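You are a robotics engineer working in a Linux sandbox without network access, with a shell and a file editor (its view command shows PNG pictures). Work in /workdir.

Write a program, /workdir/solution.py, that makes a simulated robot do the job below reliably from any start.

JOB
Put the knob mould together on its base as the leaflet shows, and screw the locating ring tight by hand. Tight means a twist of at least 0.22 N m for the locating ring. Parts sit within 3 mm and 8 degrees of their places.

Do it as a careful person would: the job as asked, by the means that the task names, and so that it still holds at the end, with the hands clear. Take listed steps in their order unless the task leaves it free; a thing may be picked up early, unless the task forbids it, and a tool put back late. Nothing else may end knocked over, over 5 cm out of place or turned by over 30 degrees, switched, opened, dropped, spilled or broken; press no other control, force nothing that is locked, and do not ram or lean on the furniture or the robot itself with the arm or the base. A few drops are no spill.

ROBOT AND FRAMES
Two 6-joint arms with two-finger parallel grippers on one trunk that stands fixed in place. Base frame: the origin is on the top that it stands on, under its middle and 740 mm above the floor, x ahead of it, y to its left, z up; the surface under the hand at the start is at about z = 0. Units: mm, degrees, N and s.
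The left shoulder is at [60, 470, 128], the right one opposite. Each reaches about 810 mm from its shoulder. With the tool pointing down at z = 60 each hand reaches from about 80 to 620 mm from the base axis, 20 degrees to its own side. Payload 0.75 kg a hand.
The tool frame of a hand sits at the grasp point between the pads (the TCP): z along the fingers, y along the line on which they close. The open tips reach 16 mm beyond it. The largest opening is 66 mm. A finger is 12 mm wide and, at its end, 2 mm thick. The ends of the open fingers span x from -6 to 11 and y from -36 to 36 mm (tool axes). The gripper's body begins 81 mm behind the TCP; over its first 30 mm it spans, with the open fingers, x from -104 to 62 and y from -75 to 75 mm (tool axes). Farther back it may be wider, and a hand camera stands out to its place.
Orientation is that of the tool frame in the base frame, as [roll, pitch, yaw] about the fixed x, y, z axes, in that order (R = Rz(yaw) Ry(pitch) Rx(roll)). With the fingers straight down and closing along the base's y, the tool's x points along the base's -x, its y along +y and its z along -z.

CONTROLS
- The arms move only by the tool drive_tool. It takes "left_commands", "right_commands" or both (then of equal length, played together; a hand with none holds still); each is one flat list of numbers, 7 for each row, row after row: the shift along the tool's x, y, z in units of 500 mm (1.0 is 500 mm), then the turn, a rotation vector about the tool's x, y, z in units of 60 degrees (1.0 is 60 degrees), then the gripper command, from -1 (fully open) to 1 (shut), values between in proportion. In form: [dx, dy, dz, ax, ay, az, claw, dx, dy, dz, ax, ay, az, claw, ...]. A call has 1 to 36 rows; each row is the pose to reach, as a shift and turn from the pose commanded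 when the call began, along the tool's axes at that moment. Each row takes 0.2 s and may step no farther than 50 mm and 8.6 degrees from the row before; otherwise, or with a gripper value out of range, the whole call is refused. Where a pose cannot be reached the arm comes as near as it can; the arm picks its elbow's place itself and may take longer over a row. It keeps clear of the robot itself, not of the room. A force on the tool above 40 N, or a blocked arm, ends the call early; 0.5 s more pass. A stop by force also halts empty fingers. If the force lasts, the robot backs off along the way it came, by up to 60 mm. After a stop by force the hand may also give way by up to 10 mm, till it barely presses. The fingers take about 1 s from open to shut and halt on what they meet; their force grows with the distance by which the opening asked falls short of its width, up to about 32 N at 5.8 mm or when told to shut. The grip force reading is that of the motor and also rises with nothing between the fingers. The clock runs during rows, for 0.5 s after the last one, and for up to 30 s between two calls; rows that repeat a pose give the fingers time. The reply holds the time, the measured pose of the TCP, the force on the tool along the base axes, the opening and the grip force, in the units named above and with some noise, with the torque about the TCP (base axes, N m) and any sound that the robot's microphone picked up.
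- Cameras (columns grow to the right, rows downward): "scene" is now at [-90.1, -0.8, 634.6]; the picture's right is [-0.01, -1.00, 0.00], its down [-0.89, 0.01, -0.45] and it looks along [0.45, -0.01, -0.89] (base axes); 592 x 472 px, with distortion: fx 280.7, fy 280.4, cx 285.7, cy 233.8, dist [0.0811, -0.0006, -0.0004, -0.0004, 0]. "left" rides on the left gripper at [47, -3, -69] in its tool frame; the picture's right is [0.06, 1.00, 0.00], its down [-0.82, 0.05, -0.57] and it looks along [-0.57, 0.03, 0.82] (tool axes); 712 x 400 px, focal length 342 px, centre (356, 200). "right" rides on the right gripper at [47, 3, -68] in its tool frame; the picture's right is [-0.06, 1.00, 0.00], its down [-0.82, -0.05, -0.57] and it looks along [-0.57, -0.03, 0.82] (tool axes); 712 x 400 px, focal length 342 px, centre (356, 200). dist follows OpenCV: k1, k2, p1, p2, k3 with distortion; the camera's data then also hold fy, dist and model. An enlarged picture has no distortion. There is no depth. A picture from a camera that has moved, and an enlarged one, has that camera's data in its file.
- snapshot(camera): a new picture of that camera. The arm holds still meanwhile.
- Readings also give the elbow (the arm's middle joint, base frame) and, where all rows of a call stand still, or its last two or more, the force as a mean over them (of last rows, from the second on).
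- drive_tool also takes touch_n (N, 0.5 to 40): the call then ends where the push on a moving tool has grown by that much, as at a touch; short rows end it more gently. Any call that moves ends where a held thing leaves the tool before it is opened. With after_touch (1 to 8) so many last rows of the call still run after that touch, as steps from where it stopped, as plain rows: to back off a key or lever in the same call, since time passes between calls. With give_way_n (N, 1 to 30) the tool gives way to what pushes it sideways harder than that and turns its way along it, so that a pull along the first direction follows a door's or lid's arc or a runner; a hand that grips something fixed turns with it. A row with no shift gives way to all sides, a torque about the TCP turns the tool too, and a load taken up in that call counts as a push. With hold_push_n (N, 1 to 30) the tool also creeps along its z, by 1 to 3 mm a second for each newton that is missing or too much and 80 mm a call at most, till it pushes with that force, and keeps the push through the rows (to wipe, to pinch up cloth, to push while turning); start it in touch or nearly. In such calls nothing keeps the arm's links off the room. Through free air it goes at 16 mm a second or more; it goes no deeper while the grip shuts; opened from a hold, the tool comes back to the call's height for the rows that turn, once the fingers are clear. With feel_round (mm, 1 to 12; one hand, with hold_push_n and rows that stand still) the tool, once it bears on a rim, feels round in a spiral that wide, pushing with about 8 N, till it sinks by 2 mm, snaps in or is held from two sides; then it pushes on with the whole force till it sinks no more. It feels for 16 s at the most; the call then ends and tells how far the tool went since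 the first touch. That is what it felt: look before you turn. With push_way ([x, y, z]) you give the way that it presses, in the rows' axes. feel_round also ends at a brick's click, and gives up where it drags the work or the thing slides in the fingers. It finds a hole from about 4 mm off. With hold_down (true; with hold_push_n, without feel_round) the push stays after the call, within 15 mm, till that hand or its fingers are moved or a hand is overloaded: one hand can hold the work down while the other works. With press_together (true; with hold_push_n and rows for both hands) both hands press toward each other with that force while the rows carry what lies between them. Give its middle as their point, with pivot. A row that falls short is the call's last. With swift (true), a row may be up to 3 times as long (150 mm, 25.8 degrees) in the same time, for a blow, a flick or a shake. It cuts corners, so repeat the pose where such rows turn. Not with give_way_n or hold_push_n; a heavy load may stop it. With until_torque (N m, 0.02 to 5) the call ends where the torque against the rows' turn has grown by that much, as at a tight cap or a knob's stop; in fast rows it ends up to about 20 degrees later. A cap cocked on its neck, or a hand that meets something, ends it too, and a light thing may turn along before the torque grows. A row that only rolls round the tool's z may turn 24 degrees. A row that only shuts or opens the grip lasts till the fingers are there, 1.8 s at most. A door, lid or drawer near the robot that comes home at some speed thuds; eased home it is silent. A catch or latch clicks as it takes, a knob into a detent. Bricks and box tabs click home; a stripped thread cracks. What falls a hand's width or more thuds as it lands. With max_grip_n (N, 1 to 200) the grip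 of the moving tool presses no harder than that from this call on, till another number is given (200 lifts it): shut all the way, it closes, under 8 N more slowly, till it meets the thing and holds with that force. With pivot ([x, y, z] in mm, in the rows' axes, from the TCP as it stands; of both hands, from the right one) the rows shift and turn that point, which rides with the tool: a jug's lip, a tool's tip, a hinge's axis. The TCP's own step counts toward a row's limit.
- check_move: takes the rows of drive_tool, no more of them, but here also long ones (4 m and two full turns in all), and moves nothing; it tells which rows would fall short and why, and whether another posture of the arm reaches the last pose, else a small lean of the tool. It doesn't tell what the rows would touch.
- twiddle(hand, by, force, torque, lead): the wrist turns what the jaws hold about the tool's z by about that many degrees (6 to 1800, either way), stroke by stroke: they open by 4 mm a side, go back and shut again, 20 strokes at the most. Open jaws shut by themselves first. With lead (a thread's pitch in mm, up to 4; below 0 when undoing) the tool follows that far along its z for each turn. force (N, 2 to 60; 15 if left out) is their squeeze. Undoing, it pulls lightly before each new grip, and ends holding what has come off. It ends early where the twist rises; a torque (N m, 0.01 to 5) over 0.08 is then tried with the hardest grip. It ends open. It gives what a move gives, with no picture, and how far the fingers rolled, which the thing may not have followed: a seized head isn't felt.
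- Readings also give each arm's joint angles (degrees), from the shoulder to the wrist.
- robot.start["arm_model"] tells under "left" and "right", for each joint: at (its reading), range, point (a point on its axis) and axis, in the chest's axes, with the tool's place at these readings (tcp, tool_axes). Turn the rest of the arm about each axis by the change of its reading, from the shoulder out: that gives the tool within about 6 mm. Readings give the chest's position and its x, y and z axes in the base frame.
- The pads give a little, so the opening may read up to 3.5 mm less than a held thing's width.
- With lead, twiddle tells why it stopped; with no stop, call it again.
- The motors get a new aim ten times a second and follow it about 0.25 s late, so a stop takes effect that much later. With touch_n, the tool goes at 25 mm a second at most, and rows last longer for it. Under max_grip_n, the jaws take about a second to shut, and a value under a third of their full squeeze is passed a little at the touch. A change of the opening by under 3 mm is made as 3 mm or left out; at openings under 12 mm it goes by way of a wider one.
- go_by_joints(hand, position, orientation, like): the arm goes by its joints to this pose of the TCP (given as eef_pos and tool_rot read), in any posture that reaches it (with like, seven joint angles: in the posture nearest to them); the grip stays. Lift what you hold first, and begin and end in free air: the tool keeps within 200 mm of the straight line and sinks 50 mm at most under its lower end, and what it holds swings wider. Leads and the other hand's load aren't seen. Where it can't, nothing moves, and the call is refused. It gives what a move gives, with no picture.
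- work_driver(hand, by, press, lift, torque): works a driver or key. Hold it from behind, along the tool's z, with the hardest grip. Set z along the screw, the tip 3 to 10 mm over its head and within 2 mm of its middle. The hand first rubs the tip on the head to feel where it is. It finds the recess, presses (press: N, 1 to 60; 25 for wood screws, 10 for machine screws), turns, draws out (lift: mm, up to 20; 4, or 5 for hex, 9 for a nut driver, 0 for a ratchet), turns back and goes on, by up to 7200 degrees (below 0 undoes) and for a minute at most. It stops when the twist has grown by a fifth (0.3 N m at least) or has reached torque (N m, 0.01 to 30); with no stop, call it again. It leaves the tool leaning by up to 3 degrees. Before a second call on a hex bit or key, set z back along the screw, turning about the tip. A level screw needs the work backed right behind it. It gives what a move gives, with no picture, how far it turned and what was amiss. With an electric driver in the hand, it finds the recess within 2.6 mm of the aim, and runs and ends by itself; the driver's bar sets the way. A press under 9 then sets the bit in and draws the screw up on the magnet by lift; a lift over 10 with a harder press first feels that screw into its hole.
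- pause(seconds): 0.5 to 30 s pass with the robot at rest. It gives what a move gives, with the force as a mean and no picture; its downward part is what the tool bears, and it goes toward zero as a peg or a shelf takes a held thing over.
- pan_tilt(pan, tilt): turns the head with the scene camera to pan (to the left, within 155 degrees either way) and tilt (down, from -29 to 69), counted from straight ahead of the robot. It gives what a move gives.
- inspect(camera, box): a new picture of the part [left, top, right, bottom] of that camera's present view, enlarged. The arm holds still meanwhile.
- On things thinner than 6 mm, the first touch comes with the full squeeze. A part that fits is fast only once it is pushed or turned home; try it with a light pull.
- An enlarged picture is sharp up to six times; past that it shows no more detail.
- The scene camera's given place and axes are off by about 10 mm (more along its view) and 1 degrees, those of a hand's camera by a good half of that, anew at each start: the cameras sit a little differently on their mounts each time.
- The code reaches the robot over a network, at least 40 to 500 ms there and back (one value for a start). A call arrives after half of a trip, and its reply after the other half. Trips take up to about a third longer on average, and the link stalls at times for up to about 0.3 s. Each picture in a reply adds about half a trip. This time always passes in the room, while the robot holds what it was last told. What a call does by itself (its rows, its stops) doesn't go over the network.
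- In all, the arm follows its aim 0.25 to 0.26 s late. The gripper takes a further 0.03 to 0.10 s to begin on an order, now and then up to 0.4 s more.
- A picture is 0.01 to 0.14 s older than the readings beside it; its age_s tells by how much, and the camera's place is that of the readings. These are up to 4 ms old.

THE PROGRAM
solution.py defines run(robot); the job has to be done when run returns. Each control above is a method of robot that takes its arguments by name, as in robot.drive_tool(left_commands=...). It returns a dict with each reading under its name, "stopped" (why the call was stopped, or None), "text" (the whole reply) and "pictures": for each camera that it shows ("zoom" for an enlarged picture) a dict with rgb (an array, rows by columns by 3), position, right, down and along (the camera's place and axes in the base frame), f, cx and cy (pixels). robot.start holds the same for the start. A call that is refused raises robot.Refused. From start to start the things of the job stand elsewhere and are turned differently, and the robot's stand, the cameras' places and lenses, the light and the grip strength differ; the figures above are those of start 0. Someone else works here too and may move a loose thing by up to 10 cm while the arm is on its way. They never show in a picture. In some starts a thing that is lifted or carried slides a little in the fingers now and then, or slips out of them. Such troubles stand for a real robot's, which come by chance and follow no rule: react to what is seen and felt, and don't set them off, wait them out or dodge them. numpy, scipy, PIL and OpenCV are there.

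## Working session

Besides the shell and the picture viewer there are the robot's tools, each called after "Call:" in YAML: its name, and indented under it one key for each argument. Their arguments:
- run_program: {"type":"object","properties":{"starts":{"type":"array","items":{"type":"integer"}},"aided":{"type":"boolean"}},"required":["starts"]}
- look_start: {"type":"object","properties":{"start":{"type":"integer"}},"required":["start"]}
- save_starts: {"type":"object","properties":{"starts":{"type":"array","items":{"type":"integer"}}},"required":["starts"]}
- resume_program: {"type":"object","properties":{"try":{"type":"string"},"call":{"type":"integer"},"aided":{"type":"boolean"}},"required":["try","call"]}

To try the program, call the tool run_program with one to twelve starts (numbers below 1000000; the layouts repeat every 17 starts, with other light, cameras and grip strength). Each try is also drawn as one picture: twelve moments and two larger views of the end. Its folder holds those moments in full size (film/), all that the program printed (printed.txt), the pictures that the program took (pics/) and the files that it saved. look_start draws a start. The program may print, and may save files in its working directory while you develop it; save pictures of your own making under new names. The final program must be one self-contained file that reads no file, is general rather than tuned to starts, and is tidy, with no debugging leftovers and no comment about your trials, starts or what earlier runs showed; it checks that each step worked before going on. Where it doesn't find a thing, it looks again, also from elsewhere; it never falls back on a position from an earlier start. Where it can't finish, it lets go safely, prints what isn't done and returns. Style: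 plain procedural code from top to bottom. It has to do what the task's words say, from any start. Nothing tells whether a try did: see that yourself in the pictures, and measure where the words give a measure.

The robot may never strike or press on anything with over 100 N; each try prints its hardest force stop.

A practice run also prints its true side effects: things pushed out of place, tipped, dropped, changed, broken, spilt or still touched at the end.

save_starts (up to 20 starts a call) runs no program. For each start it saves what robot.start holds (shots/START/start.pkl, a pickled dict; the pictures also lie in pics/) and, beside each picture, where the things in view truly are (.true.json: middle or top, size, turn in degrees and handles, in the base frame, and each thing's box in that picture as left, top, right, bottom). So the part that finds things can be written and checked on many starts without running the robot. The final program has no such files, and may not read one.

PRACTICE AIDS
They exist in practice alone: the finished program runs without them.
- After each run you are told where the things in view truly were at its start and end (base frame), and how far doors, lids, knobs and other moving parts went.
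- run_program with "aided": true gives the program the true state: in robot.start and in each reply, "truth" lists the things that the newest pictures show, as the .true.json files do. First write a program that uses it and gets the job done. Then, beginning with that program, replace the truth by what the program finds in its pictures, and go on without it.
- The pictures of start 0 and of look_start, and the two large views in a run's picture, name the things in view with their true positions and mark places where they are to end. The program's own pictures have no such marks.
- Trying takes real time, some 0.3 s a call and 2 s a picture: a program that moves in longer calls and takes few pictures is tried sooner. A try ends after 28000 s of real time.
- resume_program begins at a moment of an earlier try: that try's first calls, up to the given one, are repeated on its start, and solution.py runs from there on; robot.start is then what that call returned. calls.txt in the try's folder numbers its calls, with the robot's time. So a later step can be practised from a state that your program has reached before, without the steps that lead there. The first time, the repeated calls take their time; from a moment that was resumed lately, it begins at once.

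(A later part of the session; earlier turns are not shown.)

```bash
cd /workdir && cat src/j_work.py
```

```text
# ---------------------------------------------------------------- picking up and putting down

FINGERTIP = np.array([2.5, 0, 12])

# How far a part may have shifted and turned between the pads: as a rule, and after a slide.
IN_HAND = np.array([(1.5, 0.5, 1.5, DEG, 2.5 * DEG, DEG), (5, 0.5, 5, DEG, 10 * DEG, DEG)])


def close_look(world, arm, thing, doubts):
    if not any(locate(world, snap(world, arm, middle(thing), extent(thing) + 6 * doubt), thing, doubt) for doubt in doubts):
        thing['state'] = 'lost'
        raise Trouble(f"the {thing['kind']} is not where it was")


def feel_down(world, arm, depth):
    """Lower the hand by so much, or until its fingertips touch."""
    start = true_tool(arm)
    for gone in range(3, depth + 1, 3):
        slide(world, arm, shift(z=-gone) @ start, learn=False)
        print('  feel', gone, (true_tool(arm) - start)[:3, 3].round(1), round(arm['force']))  #dev
        if true_tool(arm)[2, 3] > start[2, 3] - gone + 2.5:
            return


def reach_for(world, arm, thing, grip):
    """Bring the open fingers round a part."""
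    park(world, other_arm(world, arm))
    set_jaws(world, arm, thing['opening'])
    travel(world, arm, inverse(arm, drawn_back(thing['pose'] @ grip, 45)))
    close_look(world, arm, thing, (4, 9))
    slide(world, arm, shift(z=6 * thing['fallen']) @ drawn_back(thing['pose'] @ grip, 8))
    close_look(world, arm, thing, (1.5, 3))
    if settle(world, arm, shift(z=6 * thing['fallen']) @ thing['pose'] @ grip, FINGERTIP, 0.8) > 3:
        raise Trouble(f"the fingers do not get round the {thing['kind']}")
    if thing['fallen']:
        feel_down(world, arm, 6 + 6 * (thing['kind'] in RODS))


def take_hold(world, plan):
    arm, thing = plan['arm'], plan['thing']
    print('PLAN', thing['kind'], arm['name'], round(plan['cost'], 1), plan['start'][:3, 3].round(), plan['end'][:3, 3].round(), (inverse(arm, plan['start'] @ plan['grip']) / DEG).round(), (inverse(arm, plan['end'] @ plan['grip']) / DEG).round())  #dev
    thing['pose'] = plan['start']
    thing['tried'].append((arm['name'], (plan['start'] @ plan['grip'])[:3, 2]))
    reach_for(world, arm, thing, plan['grip'])
    arm['grip'] = invert(true_tool(arm)) @ thing['pose']
    arm['grip'][1, 3] = 0
    set_jaws(world, arm, 0)
    arm['held'], arm['own lead'], thing['state'] = thing, arm['lead'].copy(), 'held'
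    check_grip(arm)


def lift(world, arm, height):
    slide(world, arm, shift(z=height) @ true_tool(arm), 4.0)


def tool_for(arm, place):
    return invert(arm['sway']) @ place @ invert(arm['grip'])


def height_over(arm, end):
    return held_pose(arm)[2, 3] - end[2, 3]


def lower(world, arm, end):
    """Lower the held part until something bears it. Returns its height over the end pose."""
    aim = height_over(arm, end)
    while -2.5 < height_over(arm, end) < aim + 5:
        aim -= 4
        slide(world, arm, tool_for(arm, shift(z=aim) @ end), 8.0, learn=False)
    print('  lower', round(aim), (to_vector(invert(end) @ held_pose(arm)) / np.repeat([1, DEG], 3)).round(1), round(arm['force']))  #dev
    return height_over(arm, end)


def bear_down(world, arm, end, pushes):
    """Push a part straight down with one force after another, each for as long as the part gives to it."""
    for push in pushes:
        height = math.inf
        while -1.5 - push / 10 < height_over(arm, end) < height - 0.8:
            height = height_over(arm, end)
            q = inverse(arm, tool_for(arm, shift(z=height) @ end))
            steer(world, arm, [pressing(arm, q, arm['grip'][:3, 3], -push * UP)], learn=False)
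            print('  lower', round(push), (to_vector(invert(end) @ held_pose(arm)) / np.repeat([1, DEG], 3)).round(1), round(arm['force']))  #dev
        if arm['force'] > 34:
            break
    return height_over(arm, end)


def let_go(world, arm):
    thing = arm['held']
    relax(world, arm)
    release(arm, 'loose')
    set_jaws(world, arm, thing['opening'])
    slide(world, arm, drawn_back(true_tool(arm), 45), 8.0)


def overlap(arm):
    """How far the held part reaches up past the fingertips."""
    corners = np.array(placed(held_pose(arm), arm['held']['model']['solids']))[:, 1, :, 2]
    return corners.max() - carry(arm['sway'] @ true_tool(arm), (4.5, 0, 16))[2]


def see_grip(world, arm):
    """See with the hand's own camera whether the part has slid between the pads, and take note of it."""
    thing, tool, view = arm['held'], true_tool(arm), snap(world, arm)
    view['blockers'] += thing_solids(world)
    guesses = [(0, IN_HAND[0])] + [(sunk, IN_HAND[1]) for sunk in np.arange(0, max(overlap(arm), 1), 9)]
    fits = [fit_alone(view, dict(thing, pose=shift(z=-sunk) @ tool @ arm['grip']), tool @ shift(*FINGERTIP), spread)
            for sunk, spread in guesses]
    fit = max(fits, key=lambda fit: fit['support'][0] + 0.1 * (fit is fits[0]))
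    show([view], [view['camera']], [thing['model']], [fit['pose']], thing['kind'], fit)  #dev
    print('  grip', [round(float(f['support'][0]), 2) for f in fits], (to_vector(invert(tool @ arm['grip']) @ fit['pose']) / np.repeat([1, DEG], 3)).round(1))  #dev
    if borne_out(fit, thing):
        arm['grip'] = invert(tool) @ fit['pose']


def pick_up(world, plan):
    """Take a part and lift it clear. One that has nearly slid out of the fingers goes straight back."""
    arm, thing = plan['arm'], plan['thing']
    take_hold(world, plan)
    thing['home'], before = thing['pose'], overlap(arm)
    lift(world, arm, 45)
    see_grip(world, arm)
    sunk = before - overlap(arm)
    if sunk > max(0.7 * before, 6):
        lower(world, arm, thing['home'])
        let_go(world, arm)
        raise Trouble(f"the {thing['kind']} has slid in the fingers")
    if sunk > 4:
        lift(world, arm, sunk)


def set_down(world, arm, end):
    """Put the held part on the table or into the rack."""
    thing = arm['held']
    rim = 20 * (thing['kind'] in RODS and upright(end))
    travel(world, arm, inverse(arm, tool_for(arm, shift(z=rim + 30) @ end)))
    see_grip(world, arm)
    settle(world, arm, tool_for(arm, shift(z=rim + 6) @ end), arm['grip'][:3, 3], 0.5 if rim else 2.0)
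    if lower(world, arm, end) > 4:
        bear_down(world, arm, end, (3, 6))
    let_go(world, arm)
    thing['pose'] = shift(*(thing['pose'] - end)[:2, 3]) @ end
    if thing['fallen']:  # it may tip or roll
        thing['state'] = 'lost'


def put_back(world, arm):
    """Put the held part where it was taken from, or else on a bare place."""
    thing = arm['held']
    kind, home = thing['kind'], thing['home']
    spots = [home] * upright(home) + free_spots(world, thing, 4) * (kind not in RODS)
    for ends in [[home]] + [turnings(kind, spot) for spot in spots]:
        cost, k = easiest(world, arm, thing, [tool_for(arm, end) for end in ends])
        if cost < 8 and within_reach(world, arm, tool_for(arm, ends[k]), 2):
            set_down(world, arm, ends[k])
            return
    raise Trouble(f'there is no place to put the {kind} down')


def move_aside(world, plan):
    pick_up(world, plan)
    set_down(world, plan['arm'], plan['end'])


def drag(world, plan):
    arm = plan['arm']
    take_hold(world, plan)
    slide(world, arm, shift(*(plan['end'] - plan['start'])[:2, 3], 2) @ true_tool(arm), 4.0)
    let_go(world, arm)
    plan['thing']['pose'] = plan['end']


# ---------------------------------------------------------------- seating a part

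def watch(world, arm, seat, height, tried):
    """Bring the other hand's camera to where it sees the held part over its seat, by choice from a side not yet tried."""
    watcher, thing = other_arm(world, arm), arm['held']
    x, y = np.array(PARTS[thing['kind']]['top'][:2]) / 2 + 1
    target = carry(seat, (0, 0, height))
    points = carry(seat, [(x * math.cos(a), y * math.sin(a), height + z) for a in np.arange(8) * math.pi / 4 for z in (-2, 5)])
    stops = [inverse(arm, tool_for(arm, seat @ shift(z=z))) for z in (height, 0, height + 30)]
    working = [solid for q in stops for solid in moving_solids(arm, q)]
    screens = moving_solids(arm, stops[0]) + thing_solids(world) + world['tall']
    options = []
    for swing, pitch, distance in itertools.product(range(-80, 81, 20), (10, 25, 40), (190, 240, 300)):
        q = viewpoint(watcher, target, radial(watcher, target) + swing * DEG, pitch * DEG, distance + y / 2, 110)
        if joint_room(q) > 0:
            eyes = [(forward(a, at) @ a['mount'])[:3, 3] - target for a, at in ((watcher, q), (arm, stops[0]))]
            across = norm(np.cross(*eyes)) / norm(eyes[0]) / norm(eyes[1])
            options.append((4 * hidden(screens, target + eyes[0], points).mean() - 2 * across + distance / 200
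                            + (swing / 100) ** 2 + ((pitch - 28) / 30) ** 2 + tried.count(swing), swing, q))
    for _, swing, q in sorted(options, key=lambda option: option[0]):
        if clearance(arm_solids(watcher, q, 66), working) > 25 and go_look(world, watcher, q):
            tried.append(swing)
            return
    raise Trouble(f"the other hand finds no place to watch the {thing['kind']} from")


def measure_held(world, arm):
    """Measure the held part against the fitted ones with both cameras. Returns whether they show it."""
    thing, tool = arm['held'], true_tool(arm)
    thing['pose'] = tool @ arm['grip']
    views = [snap(world, arm), snap(world, other_arm(world, arm), carry(thing['pose'], (0, 0, 3)), max(110, extent(thing) * 0.9))]
    for spread in IN_HAND:
        place = fit_held(views, fitted(world), thing, tool @ shift(*FINGERTIP), spread)
        if place is not None:
            arm['grip'] = invert(arm['sway'] @ tool) @ place
            return True
    return False


def line_up(world, arm, place):
    """Bring the held part to a pose, by what both cameras see. Returns whether it is there."""
    lever = max(PARTS[arm['held']['kind']]['top'][1] / 2 - 15, 0) * (arm['held']['kind'] not in ROUND)
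    for attempt in range(7):
        if not measure_held(world, arm):
            return False
        miss = to_vector(invert(place) @ held_pose(arm))
        print('  miss', (miss / np.repeat([1, DEG], 3)).round(2), 'in hand', arm['grip'][:3, 3].round(1), (arm['grip'][:2, 2] / DEG).round(1))  #dev
        limit = 0.6 + 0.25 * max(0, attempt - 2)
        if max(norm(miss[:2]), abs(miss[2]) / 3.5, norm(miss[3:5]) / DEG / 2.2, abs(miss[5]) * lever * 1.2) < limit:
            return True
        if norm(miss[3:5]) > 6 * DEG:  # righting it would swing the hand toward the other one
            return False
        settle(world, arm, tool_for(arm, place), arm['grip'][:3, 3])
    return False


def duck_in(world, arm, level):
    """Bring a plate between the two blocks one end first. That end bears on its block while the other follows."""
    side = np.sign((invert(level) @ true_tool(other_arm(world, arm)))[1, 3])
    tools = [tool_for(arm, level @ shift(0, side * y, z) @ turn(0, side * tilt * DEG))
             for y, z, tilt in ((2, 7, 6), (2, 1, 6), (-2, 1, 6), (-2, -6, 0), (0, -7, 0))]
    for tool in tools[:2]:
        settle(world, arm, tool, arm['grip'][:3, 3], 0.8)
    for tool in tools[2:]:
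        slide(world, arm, tool, 2.0, learn=False)
        print('  duck', (to_vector(invert(level) @ held_pose(arm)) / np.repeat([1, DEG], 3)).round(1), round(arm['force']))  #dev
    return line_up(world, arm, level @ shift(z=-7))


def caught(arm, step):
    """Whether the held part is so far into its seat that it stays there when it is let go."""
    return norm((held_pose(arm) - step['seat'])[:2, 3]) < 10 and height_over(arm, step['seat']) < step['caught']


def insert(world, arm, end, step):
    """Put the held part into its seat as far as it goes lightly, and let go of it."""
    entry, tried = step['seat'][2, 3] + step['entry'] - end[2, 3], []
    for _ in range(4):
        travel(world, arm, inverse(arm, tool_for(arm, end @ shift(z=entry + 22))))
        watch(world, arm, end, entry + 3, tried)
        settle(world, arm, tool_for(arm, end @ shift(z=entry + 12)), arm['grip'][:3, 3], 2.0)
        if line_up(world, arm, end @ shift(z=entry + 4)) \
                and (step['kind'] != 'ejector plate' or duck_in(world, arm, end @ shift(z=entry))):
            if lower(world, arm, end) > step['rest'] + 2.5:
                bear_down(world, arm, end, (3, 6, 10))
            if caught(arm, step):
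                let_go(world, arm)
                return
        lift(world, arm, max(10, entry + 30 - height_over(arm, end)))
        park(world, other_arm(world, arm))
        see_grip(world, arm)
    raise Trouble(f"the {step['kind']} does not go in")


def height_in_seat(world, thing, step, watcher=None):
    """How high a part sits over its seat, or None if it is not there."""
    seat, kind = step['seat'], thing['kind']
    point, span = carry(seat, (0, 0, PARTS[kind]['top'][2] * 0.7)), max(110, extent(thing))
    views = itertools.chain([snap(world, watcher, point, span)] if watcher else [], look_at(world, point, span))
    spread = np.array([0.7, 0.7, 2, 1.5 * DEG, 1.5 * DEG, DEG * (kind not in ROUND)])
    for view in itertools.islice(views, 3):
        view = aligned(view, fitted(world), thing)
        view['blockers'] = view['blockers'] + [solid for other in fitted(world) for solid in placed(other['pose'], other['model']['solids'])]
        fits = [fit_alone(view, dict(thing, pose=seat @ shift(z=z)), seat @ shift(z=z), spread) for z in range(0, step['entry'] + 3, 5)]
        fit = max(fits, key=lambda fit: fit['support'][0])
        show([view], [view['camera']], [thing['model']], [fit['pose']], kind, fit)  #dev
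        miss = to_vector(invert(seat) @ fit['pose'])
        print('  SEAT', kind, (miss / np.repeat([1, DEG], 3)).round(2), [round(float(f['support'][0]), 2) for f in fits], fit['borne'].sum())  #dev
        if borne_out(fit, thing) and norm(miss[:2]) < 2.5:
            thing['pose'] = fit['pose']
            return miss[2]
    return None


def press_home(world, thing, step):
    """Press a tight part into its seat with the shut fingers, from straight above."""
    kind, seat = thing['kind'], step['seat']
    start = seat @ shift(z=(invert(seat) @ thing['pose'])[2, 3])
    grips = [turn(2, spin) @ shift(z=thing['model']['length']) @ tool_axes(0, 0) @ shift(-4.5, 0, -16) for spin in spins(kind)]
    park_both(world)
    plan = best_plan(world, carry_plans(world, thing, start, [seat], [(0, start, grips)]))
    if not plan:
        raise Trouble(f'the {kind} is stuck out of reach')
    arm = plan['arm']
    print('PRESS', arm['name'], round(plan['cost'], 1), (inverse(arm, start @ plan['grip']) / DEG).round())  #dev
    arm['grip'] = invert(plan['grip'])
    set_jaws(world, arm, 45)
    travel(world, arm, inverse(arm, shift(z=30) @ start @ plan['grip']))
    for height in (15, 6):
        view = snap(world, arm)
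        arm['sway'] = aligned(view, fitted(world), thing)['camera'] @ invert(view['camera'])
        settle(world, arm, tool_for(arm, shift(z=height) @ start), FINGERTIP, 0.6)
    set_jaws(world, arm, 0)
    with contextlib.suppress(Trouble):  # a stop by force only ends the push
        lower(world, arm, seat)
        bear_down(world, arm, seat, (15, 22, 28, 32, 35, 38, 41))
        relax(world, arm)
    lift(world, arm, 30)
    set_jaws(world, arm, 45)


def push_home(world, thing, step):
    """Take a part again that is stuck on the way into its seat, and push it on."""
    seat = min(turnings(thing['kind'], step['seat']), key=lambda place: norm(place - thing['pose']))
    park_both(world)
    plan = best_plan(world, carry_plans(world, thing, thing['pose'], [seat]))
    if not plan:
        raise Trouble(f"the {thing['kind']} is stuck out of reach")
    take_hold(world, plan)
    arm = plan['arm']
    arm['sway'] = thing['pose'] @ invert(true_tool(arm) @ arm['grip'])
    lower(world, arm, seat)
    bear_down(world, arm, seat, (3, 6, 10, 14))
    let_go(world, arm)


def confirm(world, thing, step, watcher=None):
    """See to it that a part that is at its seat sits home. Returns whether it does."""
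    tight = thing['kind'] in PUSH_FITS
    for attempt in range(4):
        thing['state'] = 'lost'
        height = height_in_seat(world, thing, step, None if attempt else watcher)
        if height is None:
            return False
        if height < (1.2 * min(attempt, 2) if tight else step['rest'] + 2.6):
            thing['pose'], thing['state'] = step['seat'] @ shift(z=min(height, step['rest']) * bool(step['rest'])), 'fitted'
            return True
        if attempt < 3:
            (press_home if tight else push_home)(world, thing, step)
    raise Trouble(f"the {thing['kind']} does not go home")


# ---------------------------------------------------------------- screwing the ring down

def grip_ring(world, arm, centre, roll, offset):
    """Shut the fingers on the ring from straight above, with its axis at that x of the tool."""
    q = inverse(arm, shift(*centre) @ tool_axes(0, 0))
    q[5] = roll
    roll_wrist(world, arm, roll - arm['q'][5])
    settle(world, arm, forward(arm, q) @ shift(-offset), FINGERTIP, 0.6)
    set_jaws(world, arm, 0)
    if abs(arm['width'] - PARTS['locating ring']['hold'][0]) > 4.5:
        raise Trouble('the locating ring is not between the fingers')


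def run_on(world, arm, centre):
    """One long stroke with a light push. Returns the twist that it takes, or None where the ring begins to bind."""
    grip_ring(world, arm, centre, -125 * DEG, 0)
    steer(world, arm, [pressing(arm, arm['q'], np.zeros(3), -2 * UP)], learn=False)
    try:
        roll_wrist(world, arm, 250 * DEG, until_torque=0.15)
    except Trouble:
        return None
    return arm['twist']


def nip_up(world, arm, centre, wanted):
    """A short stroke in small steps, with the ring in the middle of the pads. Returns the twist that it kept up."""
    grip_ring(world, arm, centre, 0, 3.5)
    twists, kept = [0.0], 0.0
    while len(twists) < 12 and kept < wanted:
        roll_wrist(world, arm, 2 * DEG)
        twists.append(arm['twist'])
        kept = max(kept, min(twists[-2:]))
    print('  NIP', wanted, twists, arm['width'])  #dev
    return kept


def screw_down(world, arm, centre, binds):
    """Turn the ring until it bears the twist asked for, with something to spare, on top of the wrist's own friction."""
    frictions, spare = [0.08], 0.1
    for _ in range(16):
        wanted, twist = np.median(frictions) + TIGHT + spare, 0.0
        if binds:
            twist = nip_up(world, arm, centre, wanted)
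            binds = twist > wanted / 2
            spare = max(0.04, spare - 0.02 * binds)
        else:
            friction = run_on(world, arm, centre)
            print('  RUN', friction, round(arm['read'][5] / DEG), round(arm['twist'], 2), round(arm['force']), arm['width'])  #dev
            binds = friction is None or friction > wanted / 2
            frictions += [] if binds else [friction]
        relax(world, arm)
        set_jaws(world, arm, 58)
        if twist >= wanted:
            return
    raise Trouble('the locating ring does not get tight')


def screw_tight(world, step):
    """Screw the ring down, first putting it back if it has come off. Returns whether it is down and tight."""
    kind = step['kind']
    if not of_kind(world, kind, 'fitted') and not advance(world, step):
        return False
    ring = of_kind(world, kind, 'fitted')[0]
    height, grips = ring['pose'][2, 3] - step['seat'][2, 3], [grip_pose(kind, 0, spin) @ shift(2.5) for spin in spins(kind)]
    park_both(world)
    plan = best_plan(world, carry_plans(world, ring, ring['pose'], [step['seat']], [(0, ring['pose'], grips)]))
    if not plan:
        raise Trouble(f'the {kind} is out of reach')
    arm = plan['arm']
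    reach_for(world, arm, ring, plan['grip'])
    checkpoint(world, 'screw')  #dev
    ring['state'] = 'lost'
    screw_down(world, arm, (ring['pose'] @ plan['grip'])[:3, 3] - height * UP, height < 1)
    lift(world, arm, 45)
    roll_wrist(world, arm, -arm['q'][5])
    height = height_in_seat(world, ring, step)
    if height is not None:
        ring['state'] = 'fitted'
    return height is not None and height < 2.2


# ---------------------------------------------------------------- the job

TIGHT = 0.22  # N m

# The leaflet's steps: the part, its seat on the base (y, z), and the heights over that seat at which it
# first meets anything and at which it is caught.
STEPS = [('ejector plate', 0, 14, 34, 16), ('ejector pin', 27, 16, 12, 6), ('ejector pin', -27, 16, 12, 6),
         ('spring', 27, 28, 48, 38), ('spring', -27, 28, 48, 38),
         ('guide pillar', 64, 26, 22, 14), ('guide pillar', -64, 26, 22, 14), ('core plate', 0, 48, 44, 22),
         ('core insert', 27, 56, 20, 12), ('core insert', -27, 56, 20, 12), ('cavity plate', 0, 66, 26, 7),
         ('sprue bush', 0, 67.4, 19, 16.8), ('locating ring', 0, 86, 16, 9)]


def new_step(world, kind, y, z, entry, hold):
    """The ring rests on its thread until it is turned."""
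    return {'kind': kind, 'seat': world['base']['pose'] @ shift(0, y, z), 'entry': entry, 'caught': hold,
            'rest': 5 * (kind == 'locating ring')}


def clear_hands(world, step):
    """Put back what a hand still holds, unless it is in its seat, and take both hands out of the way."""
    for arm in sorted(world['arms'].values(), key=lambda arm: (arm['held'] is not None, -true_tool(arm)[2, 3])):
        relax(world, arm)
        if arm['held'] and caught(arm, step):
            let_go(world, arm)
        elif arm['held']:
            lift(world, arm, 45)
            see_grip(world, arm)
            put_back(world, arm)
        elif arm['claw'] > 0.95:
            set_jaws(world, arm, min(66, arm['width'] + 20))
        if true_tool(arm)[2, 3] < 160:
            slide(world, arm, drawn_back(true_tool(arm), 40), 8.0)
        with contextlib.suppress(Trouble):  # the other hand may still be in its way
            park(world, arm)
    park_both(world)


def advance(world, step):
    """Do the next thing that a step needs. Returns whether the step is done."""
    kind, seat = step['kind'], step['seat']
    for thing in of_kind(world, kind, 'lost') + of_kind(world, kind, 'loose'):
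        if norm((thing['pose'] - seat)[:2, 3]) < 25 and confirm(world, thing, step):
            return True
        if thing['state'] == 'lost':
            find_again(world, thing)
    if not of_kind(world, kind, 'loose'):
        find_missing(world, kind)
    park_both(world)
    things = of_kind(world, kind, 'loose')
    things = [thing for thing in things if thing['fallen'] or norm((thing['pose'] - seat)[:2, 3]) < 80][:1] or things
    direct = best_plan(world, [plan for thing in things for plan in seat_plans(world, thing, thing['pose'], seat)])
    bar = direct['cost'] if direct else math.inf
    if bar > (12 if kind in RODS and not things[0]['fallen'] else 4):
        relay = best_plan(world, [plan for thing in things for plan in relay_plans(world, thing, seat) if plan['cost'] < bar])
        pull = kind not in ROUND and min(bar, relay['cost'] if relay else bar) > 5 and drag_plan(world, things[0], seat)
        if pull:
            drag(world, pull)
            return False
        if relay:
            move_aside(world, relay)
            return False
    if not direct:
        raise Trouble(f'no way to bring the {kind} to its seat')
    arm, thing = direct['arm'], direct['thing']
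    pick_up(world, direct)
    insert(world, arm, direct['end'], step)
    return confirm(world, thing, step, other_arm(world, arm))


def recover(world, step):
    """Get both hands free and clear after a mishap. Returns whether they are."""
    for _ in range(3):
        try:
            clear_hands(world, step)
            return True
        except (Trouble, world['robot'].Refused) as trouble:
            print(f'Clearing the hands again: {trouble}.')
    return False


def do_step(world, row, work):
    """Keep at a step of the leaflet until it is done."""
    troubled = False
    for _ in range(14):
        try:
            if troubled:
                find_mould(world)
            troubled = False
            if work(world, new_step(world, *row)):
                return
        except (Trouble, world['robot'].Refused) as trouble:
            print(f'Trying again: {trouble}.')
            checkpoint(world, 'trouble')  #dev
            troubled = True
            if not recover(world, new_step(world, *row)):
                break
    raise Trouble(f'the {row[0]} could not be fitted')


def stand_back(world):
    """Lower what is still held until it is borne, let go, and take the hands away."""
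    for arm in world['arms'].values():
        with contextlib.suppress(Trouble, world['robot'].Refused):
            if arm['held']:
                lower(world, arm, shift(z=-held_pose(arm)[2, 3]) @ held_pose(arm))
        with contextlib.suppress(Trouble, world['robot'].Refused):
            if arm['held']:
                let_go(world, arm)
            park(world, arm)


def run(robot):
    world, to_do = None, [f'fit the {row[0]}' for row in STEPS] + ['screw the locating ring tight']
    try:
        world = wake(robot)
        survey(world)
        for row, work in [(row, advance) for row in STEPS] + [(STEPS[-1], screw_tight)]:
            do_step(world, row, work)
            to_do.pop(0)
        print('The mould is put together and its locating ring is tight.')
    except (Trouble, robot.Refused) as trouble:
        print(f"Giving up: {trouble}. Not done: {', '.join(to_do)}.")
    if world:
        stand_back(world)
```

```bash
cd /workdir && cat src/h_lost.py src/i_grip.py
```

```text
# ---------------------------------------------------------------- finding what has been moved or has fallen

def lowest(model, place):
    return carry(place, model['edges'][:, :3])[:, 2].min()


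def resting(kind, point, yaw, slant):
    """The pose of a part whose axis slants so far, with its middle over a point of what it rests on."""
    model = PARTS[kind]['model']
    place = turn(2, yaw) @ turn(1, slant) @ shift(z=-model['edges'][:, 2].max() / 2)
    return shift(*point) @ shift(z=-lowest(model, place)) @ place


def ways_to_rest(kind):
    """Slants and yaws, in degrees."""
    if kind not in ROUND:
        return [(slant, yaw) for slant, span in ((0, 180), (LEANING[0], 360)) for yaw in range(0, span, 5)]
    spans = {0: 1, 180: 1, 90: 180 if kind in REVERSIBLE else 360}
    return [(slant, yaw) for slant in FALLEN[kind][0] for yaw in range(0, spans.get(slant, 360), 10 if kind in RODS else 20)]


def floor_heights(world, points):
    """The height of the known things at these places on the table."""
    floor = np.zeros(GRID, np.float32)
    for _, corners in sorted(thing_solids(world), key=lambda solid: solid[1, :, 2].max()):
        cells = np.int32((corners[:, 1::-1] - CORNER[::-1]) / CELL + 0.5)
        cv2.fillConvexPoly(floor, cv2.convexHull(cells), float(corners[:, 2].max()))
    return floor[tuple(np.clip((points - CORNER) / CELL + 0.5, 0, np.array(GRID) - 1).astype(int).T)]


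def strange_edges(world, view, kind, point):
    """The edge field of a view, less the edges of known things and of other colours; and where it is in sight."""
    scale = view['f'] / max(carry(invert(view['camera']), point)[2], 150)
    field, solids = edge_field(view, 1.4 * scale), thing_solids(world)
    field /= np.maximum(np.linalg.norm(field, axis=2, keepdims=True), 0.5 / max(1.0, scale))
    if kind in RODS:  # bare steel gleams in a thin strip
        like = np.float32(cv2.morphologyEx(colours(view)[..., 2], cv2.MORPH_TOPHAT, np.ones((int(9 * scale) + 2,) * 2)) > 0.25)
    else:
        like = likeness(view, PARTS[kind])
    field *= np.minimum(1, 4 * cv2.GaussianBlur(like, (0, 0), 3 * scale))[..., None]
    for thing in world['things']:
        points, _ = visible(view, view['camera'], thing['model'], thing['pose'], solids)
        for pixel in project(view, carry(invert(view['camera']) @ thing['pose'], points)):
            cv2.circle(field, np.int32(pixel + 0.5), round(2.5 * scale + 2), (0, 0), -1)
    shown = cv2.erode(table_in_sight(view), np.ones((int(20 * scale) + 1,) * 2))
    return np.dstack([field, np.ones(shown.shape, np.float32)]) * shown[..., None]


def outline_met(view, field, model, place, offsets):
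    """For each offset of a model: how much of its outline lies on edges, and how much is in sight."""
    eye, relative = view['camera'][:3, 3], invert(view['camera']) @ place
    edges = outline(model, carry(invert(place), eye))
    edges = edges[~hidden(placed(place, model['solids']), eye, carry(place, edges[:, :3]))]
    edges = edges[::len(edges) // 40 + 1]
    near = carry(relative, edges[:, :3])
    dx, dy = (project(view, near + edges[:, 3:6] @ relative[:3, :3].T) - project(view, near)).T
    length = np.hypot(dx, dy) + 1e-6
    weights = np.c_[(dy * dy - dx * dx) / length, -2 * dx * dy / length, length] / length.sum()
    pixels = project(view, near + (offsets @ view['camera'][:3, :3])[:, None])
    met = (cv2.remap(field, np.float32(pixels), None, cv2.INTER_LINEAR) * np.float32(weights)).sum(1)
    return met[:, 0] + met[:, 1], met[:, 2]


def likely_rests(world, views, kind, point, reach, step):
    """Slide the outline of a part, in each way that it can rest, over the views round a point.
    Returns the merit, the slant and the best pose of each way, the likeliest first."""
    steps = np.arange(-reach, reach + 1, step)
    offsets = np.reshape(np.meshgrid(steps, steps), (2, -1)).T
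    offsets = np.c_[offsets, floor_heights(world, offsets + point[:2])]
    fields, found = [strange_edges(world, view, kind, point) for view in views], []
    for slant, yaw in ways_to_rest(kind):
        place = resting(kind, point * (1, 1, 0), yaw * DEG, slant * DEG)
        met, shown = np.reshape([outline_met(view, field, PARTS[kind]['model'], place, offsets)
                                 for view, field in zip(views, fields)], (len(views), 2, len(steps), -1)).swapaxes(0, 1)
        merit = cv2.blur(sum(cv2.dilate(one, np.ones((3, 3))) for one in met) / np.maximum(shown.sum(0), 1.5), (3, 3))
        found.append((float(merit.max()), slant, shift(*offsets[merit.argmax()]) @ place))
    return sorted(found, key=lambda one: -one[0])


def fit_rest(views, thing):
    """Fit a part to views whose cameras may be a little off against each other."""
    place = thing['pose']
    turns = (4, 4, 3) if thing['kind'] not in ROUND else (0.5, 0.5, 0.5) if abs(place[2, 2]) > 0.99 else (0.5, 4, 7)
    frame, spread = shift(*middle(thing)) @ turn(2, heading(place[:, 2])), np.r_[2.5, 2.5, 1.5, np.array(turns) * DEG]

    def layout(x):
        sways = np.r_[0, 0, 0, 2 * x[6:]].reshape(-1, 3)
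        return ([shift(*sway) @ view['camera'] for sway, view in zip(sways, views)],
                [frame @ from_vector(x[:6] * spread) @ invert(frame) @ place])
    x = np.r_[fit_alone(views[0], thing, frame, spread)['x'], np.zeros(3 * len(views) - 3)]
    x = search(views, [thing['model']], layout, x, range(6, len(x)), 1000)
    fit = refine(views, [thing['model']], layout, x, (6, 4, 2.5, 1.5))
    fit['thing'] = new_thing(thing['kind'], layout(fit['x'])[1][0])
    fit['cameras'] = layout(fit['x'])[0]  #dev
    return fit


def fallen_part(world, views, kind, point):
    """The part that two close views show near a point, whichever way up it is, or None."""
    rests = [rest for rest in likely_rests(world, views, kind, point, 40, 2) if rest[0] > (0.35 if kind in RODS else 0.2)]
    places = [place for slant in {rest[1] for rest in rests} for place in [rest[2] for rest in rests if rest[1] == slant][:7]
              if slant not in LEANING or clearance(placed(place, PARTS[kind]['model']['solids']), thing_solids(world)) < 5]
    places += [rack['pose'] @ hole for rack in of_kind(world, 'rack') * (kind in RODS) for hole in RACK_HOLES
               if norm((rack['pose'] @ hole)[:2, 3] - point[:2]) < 40]
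    views = [dict(view, blockers=view['blockers'] + thing_solids(world)) for view in views]
    fits = [fit for fit in (fit_rest(views, new_thing(kind, place)) for place in places)
            if all(norm(middle(fit['thing']) - middle(other)) > 8 for other in world['things'] if other['kind'] in ROUND)
            and clearance(placed(fit['thing']['pose'], fit['thing']['model']['solids']), world['tall']) > 0]
    fit = max(fits, key=lambda fit: fit['support'][0] - 0.004 * fit['x'] @ fit['x'], default=None)
    if fit: show(views, fit['cameras'], [fit['thing']['model']], [fit['thing']['pose']], kind, fit); print('  FALLEN', kind, round(rests[0][0], 2) if rests else 0, fit['support'].round(2), middle(fit['thing']).round(), round(slant_of(fit['thing']['pose']) / DEG), round(heading(fit['thing']['pose'][:, 2]) / DEG))  #dev
    if not fit or not borne_out(fit, fit['thing']) or fit['support'][0] < (0.5 if kind == 'spring' else 0.56):
        return None
    thing = fit['thing']
    thing['pose'][2, 3] += max(0, -2 - lowest(thing['model'], thing['pose']))
    return thing


def identify(world, kind, point):
    """Look for a part near a point from two sides. Returns whether it was found."""
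    size = max(PARTS[kind]['top'])
    point = np.r_[point[:2], floor_heights(world, point[None, :2]) + 10]
    views = list(itertools.islice(look_at(world, point, size + 80, 210 + size / 2, (0, 60, -60, 30, -30)), 2))
    dump(views, {'pose': shift(*point), 'kind': kind, 'things': world['things']})  #dev
    thing = len(views) == 2 and fallen_part(world, views, kind, point)
    world['things'] += [thing] if thing else []
    return bool(thing)


def likely_places(world, views, kind):
    """Where wide views show something like a part, the likeliest first."""
    sights, found, places = [from_above(view, view['rgb'][..., 0], 0)[1] for view in views], [], []
    for i, j in itertools.product(range(45, 330, 90), range(70, 650, 90)):
        covers = [sight[i - 45:i + 45, j - 45:j + 45].mean() for sight in sights]
        near = [views[k] for k in np.argsort(covers)[-3:] if covers[k] > 0.1]
        if near:
            found += likely_rests(world, near, kind, np.r_[np.array([i, j]) * CELL + CORNER, 0], 90, 3)
    for merit, _, place in sorted(found, key=lambda one: -one[0]):
        point = middle(new_thing(kind, place))
        if merit > 0.12 and all(norm((point - other)[:2]) > 40 for other in places):
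            places.append(point)
    return places


def forget(world, things):
    world['things'] = [other for other in world['things'] if not any(other is thing for thing in things)]


def find_again(world, thing):
    """Look where a part was last, and then round that place. Rods go along with their rack."""
    kind = thing['kind']
    forget(world, [thing])
    if kind in RODS and not all(examine(world, rack, 2.0) for rack in of_kind(world, 'rack')):
        find_missing(world, kind)
    elif not identify(world, kind, middle(thing)):
        views = list(itertools.islice(look_at(world, middle(thing) * (1, 1, 0), None, 380, (0, 60, -60, 30, -30)), 3))
        dump(views, {'pose': thing['pose'], 'kind': kind, 'things': world['things']})  #dev
        if not any(identify(world, kind, point) for point in likely_places(world, views, kind)[:3]):
            find_missing(world, kind)


def find_missing(world, kind):
    """Look over the whole table again."""
    views = []
    for arm in world['arms'].values():
        park_both(world)
        views += scan(world, arm)
    dump(views, {'pose': np.eye(4), 'kind': kind, 'things': world['things']})  #dev
    if kind in RODS:
        forget(world, of_kind(world, 'rack') + [rod for rods in RODS for rod in of_kind(world, rods, 'loose') if not rod['fallen']])
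        find_parts(world, views, 'rack')
        for rack in of_kind(world, 'rack'):
            find_rods(world, rack)
    for point in likely_places(world, views, kind)[:5]:
        if len(of_kind(world, kind)) < PARTS[kind]['count']:
            identify(world, kind, point)
    if not of_kind(world, kind, 'loose'):
        raise Trouble(f'no {kind} is to be seen')


def fitted(world):
    return [thing for thing in world['things'] if thing['state'] == 'fitted']


def find_mould(world):
    """See where the base stands now, with all that is fitted on it."""
    base, parts = world['base']['pose'], fitted(world)
    models = [part['model'] for part in parts]
    for view in itertools.islice(look_at(world, carry(base, (0, 0, 20)), None, 340), 4):
        shown, bare, _ = table_map([view], 14.0)
        pattern = [((-45, 45, -100, 100), 1.0), ((-57, 57, -112, 112), -0.7)]
        found = matches((shown > 0) & (bare == 0), pattern, heading(base[:, 0]) + np.arange(-40, 41, 4) * DEG, 4, 40)
        fits = []
        for guess in [base] + [place for _, place in found if norm((place - base)[:2, 3]) < 130]:
            fit, places = {'camera': view['camera']}, [guess @ invert(base) @ part['pose'] for part in parts]
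            for reach, angle in ((9, 3 * DEG), (4, 2 * DEG)):
                fit = fit_camera(dict(view, camera=fit['camera']), models, places, reach, angle)
            fits.append((share(fit), view['camera'] @ invert(fit['camera']) @ guess))
        support, seen = max(fits, key=lambda fit: fit[0])
        print('  MOULD', (to_vector(invert(base) @ seen) / np.repeat([1, DEG], 3)).round(1), [round(fit[0], 2) for fit in fits])  #dev
        if support > 0.52:
            if abs(carry(seen, (0, 100, 0)) - carry(base, (0, 100, 0))).max() + norm((seen - base)[:2, 3]) > 6:
                for part in parts:
                    part['pose'] = shift(*seen[:2, 3]) @ turn(2, heading(seen[:, 0])) @ invert(base) @ part['pose']
            return


# ---------------------------------------------------------------- choosing a grip

def grip_pose(kind, pitch, spin):
    """The tool in a part's frame: the part's axis runs between the pads, the fingertips stay at their height."""
    cross = 2.5 + 4 * math.sin(pitch)
    height = PARTS[kind]['hold'][1] + max((10 - cross) * math.sin(pitch), (-4 - cross) * math.sin(pitch))
    return turn(2, spin) @ shift(z=height) @ tool_axes(0, pitch) @ shift(-cross, 0, -16)


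def fallen_grip(kind, place, pitch, roll):
    """The same for a part that has fallen over, with the fingertips just over what it rests on; for a pin, on it."""
    model = PARTS[kind]['model']
    tool = place @ shift(z=FALLEN[kind][2]) @ tool_axes(0, pitch) @ turn(2, roll) @ shift(-3.5, 0, -8)
    tips = carry(tool, [(-0.4, 0, 16), (9.4, 0, 16)])[:, 2].min()
    return invert(place) @ shift(z=max(0, lowest(model, place) + 1.5 * (model['radius'] > 4) - tips)) @ tool


def spins(kind):
    return np.arange(0, 360, 15) * DEG if kind in ROUND else np.array([90, -90]) * DEG


def turnings(kind, place):
    """The poses in which an upright part looks just the same."""
    return [place @ turn(2, spin - spins(kind)[0]) for spin in spins(kind)]


def drawn_back(tool, gap):
    way = UP - tool[:3, 2]
    return shift(*way / norm(way) * gap) @ tool


def strain(q):
    """How awkward a posture is."""
    if joint_room(q) < 2 * DEG:
        return math.inf
    q = q / DEG
    return (q[3] / 60) ** 2 + (q[5] / 200) ** 2 + (max(0, 55 - q[2]) / 20) ** 2 + max(0, 1 - joint_room(q * DEG) / 0.2) ** 2


def leeway(arm, tool, width, around):
    """The room round a hand that comes to this pose or leaves it. The fingers need less of it."""
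    gaps = []
    for stop in (tool, drawn_back(tool, 20), drawn_back(tool, 45), shift(z=45) @ tool):
        q = inverse(arm, stop)
        solids = arm_solids(arm, q, width)
        gaps += [room(arm, solids[2:4] + solids[2:], around), clearance(solids[:2], around) + 8, joint_room(q) * 1000]
    return min(gaps)


def easiest(world, arm, thing, tools):
    """The cost and the number of the best of these tool poses on a part."""
    around, best = surroundings(world, arm, [thing]), (math.inf, 0)
    for cost, k in sorted((strain(inverse(arm, tool)), k) for k, tool in enumerate(tools)):
        if cost < best[0]:
            gap = leeway(arm, tools[k], thing['opening'], around)
            best = min(best, (cost + np.interp(gap, (2, 9, 22), (6, 0.5, 0)) if gap > 2 else math.inf, k))
    return best


def grip_choices(kind, start, end):
    """Sets of grips that serve alike, each with its cost and the part's pose that it refers to. To right a part,
    the hand leans one way to take it and the other way to put it down."""
    if upright(start):
        return [(((pitch - 18) / 25) ** 2, start, [grip_pose(kind, pitch * DEG, spin) for spin in spins(kind)])
                for pitch in (20, 10, 0, 30, 40, 50, -10, -20, -30)]
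    flipped = start @ shift(z=PARTS[kind]['model']['length']) @ turn(0, math.pi)
    choices = []
    for place in [start, flipped][:1 + (kind in REVERSIBLE)]:
        first, last = slant_of(place), slant_of(end)
        for yaw in np.arange(0, 360, 30) * DEG if first > 170 * DEG else [heading(place[:, 2])]:
            level = shift(*place[:3, 3]) @ turn(2, yaw) @ turn(1, first)
            for pitch, roll in itertools.product((first + last) / 2 + np.arange(-15, 22, 6) * DEG, (0, math.pi)):
                if max(abs(pitch - first), abs(pitch - last)) < 70 * DEG:
                    choices.append(((pitch - first) ** 2 + (pitch - last) ** 2, level, [fallen_grip(kind, level, pitch, roll)]))
    return choices


def carry_plans(world, thing, start, ends, choices=None):
    """Ways to take a part from a pose to any one of some others."""
    plans, choices = [], choices or grip_choices(thing['kind'], start, ends[0])
    for arm, (cost, place, grips) in itertools.product(world['arms'].values(), choices):
        first, k = easiest(world, arm, thing, [place @ grip for grip in grips])
        last, j = easiest(world, arm, thing, [end @ grips[k] for end in ends]) if first < math.inf else (0, 0)
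        if first + last < math.inf:
            again = sum(name == arm['name'] and norm(way - (place @ grips[k])[:3, 2]) < 0.15 for name, way in thing['tried'])
            plans.append({'cost': cost + first + 1.5 * last + again, 'arm': arm, 'thing': thing, 'start': place,
                          'grip': grips[k], 'end': ends[j]})
    return plans


def within_reach(world, arm, tool, margin):
    """Whether the robot lets the arm come to a pose, even if that turns out to be so much nearer to its foot."""
    inward = radial(arm, tool[:3, 3]) + math.pi
    tool = shift(margin * math.cos(inward), margin * math.sin(inward)) @ tool
    stops = [inverse(arm, stop) for stop in (drawn_back(tool, 45), tool)]
    return allowed(world, arm, [raised(arm, stops[0], 200)] + stops)


def best_plan(world, plans, tries=12, margin=12):
    """The cheapest plan for which the robot lets the arm go to both ends, or None."""
    for plan in sorted(plans, key=lambda plan: plan['cost'])[:tries]:
        if all(within_reach(world, plan['arm'], plan[stop] @ plan['grip'], margin) for stop in ('start', 'end')):
            return plan
    return None


def seat_plans(world, thing, start, seat):
    """A fallen part that can be stood up on the table is stood up first."""
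    if not upright(start) and FALLEN[thing['kind']][1][0] < 45:
        return []
    return carry_plans(world, thing, start, turnings(thing['kind'], seat))


def least_cost(plans):
    return min((plan['cost'] for plan in plans), default=math.inf)


def free_spots(world, thing, count):
    """Bare places on the table, some way apart, near the part and the base."""
    base, here, around = world['base']['pose'], middle(thing), obstacles(world, thing)
    spots = []
    for spot in sorted((shift(x, y) for x in range(110, 440, 20) for y in range(-400, 401, 20)),
                       key=lambda spot: norm(spot[:3, 3] - here) + 1.5 * norm(spot[:3, 3] - base[:3, 3])):
        if len(spots) < count and all(norm(spot - other) > 70 for other in spots) \
                and clearance([post(*spot[:2, 3], extent(thing) / 2 + 30, 0, 30)], around) > 0:
            spots.append(spot)
    return spots


def relay_stops(world, thing, seat):
    """Sets of poses on the table in which a part could be put down, each with the cost of the way on from there."""
    kind = thing['kind']
    for spot in free_spots(world, thing, 5 if thing['fallen'] else 12):
        if not thing['fallen']:
            yield least_cost(seat_plans(world, thing, spot, seat)), turnings(kind, spot)
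            continue
        standing, lying = ([resting(kind, spot[:3, 3], yaw * DEG, FALLEN[kind][1][k] * DEG) for yaw in range(0, 360, 20)] for k in (0, -1))
        if upright(standing[0]):
            onward = least_cost(seat_plans(world, thing, spot, seat))
            yield onward, standing
            yield from ((onward + 0.5 + least_cost(carry_plans(world, thing, place, standing)), [place]) for place in lying)
        else:
            yield from ((least_cost(seat_plans(world, thing, place, seat)), [place]) for place in lying)


def relay_plans(world, thing, seat):
    """Ways to put a part down where it can be taken better; their cost includes the way on from there."""
    stops = sorted(relay_stops(world, thing, seat), key=lambda stop: stop[0])[:24]
    return [dict(plan, cost=plan['cost'] + onward + 0.5) for onward, ends in stops if onward < (16 if thing['fallen'] else 8)
            for plan in carry_plans(world, thing, thing['pose'], ends)]


def drag_plan(world, thing, seat):
    """A way to take a plate near one end and draw it over the table to where there is room for the hand."""
    kind, start, around = thing['kind'], thing['pose'], obstacles(world, thing)
    choices = [(abs(pitch - 10) / 60 + abs(along) + abs(lean) / 20, start,
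                [shift(0, along * PARTS[kind]['top'][1], abs(lean) / 3) @ turn(1, lean * DEG) @ grip_pose(kind, pitch * DEG, spin)])
               for along in (0.25, -0.25, 0.37, -0.37) for lean in (0, 7, -7) for pitch in range(-35, 50, 15) for spin in spins(kind)]
    for distance, angle in itertools.product((50, 80, 110, 150), np.arange(0, 360, 30) * DEG):
        way = [shift(gone * math.cos(angle), gone * math.sin(angle)) @ start for gone in range(0, distance + 1, 10)]
        gaps = [clearance(placed(place, thing['model']['solids']), around) for place in way]
        if min(gaps[1:]) > min(gaps[0] - 1, 8) and way[-1][0, 3] > 60 \
                and best_plan(world, [plan for plan in seat_plans(world, thing, way[-3], seat) if plan['cost'] < 3], 2):
            plans = carry_plans(world, thing, start, way[-1:], choices)
            return best_plan(world, plans, len(plans)) or best_plan(world, plans, len(plans), 1)
    return None
```

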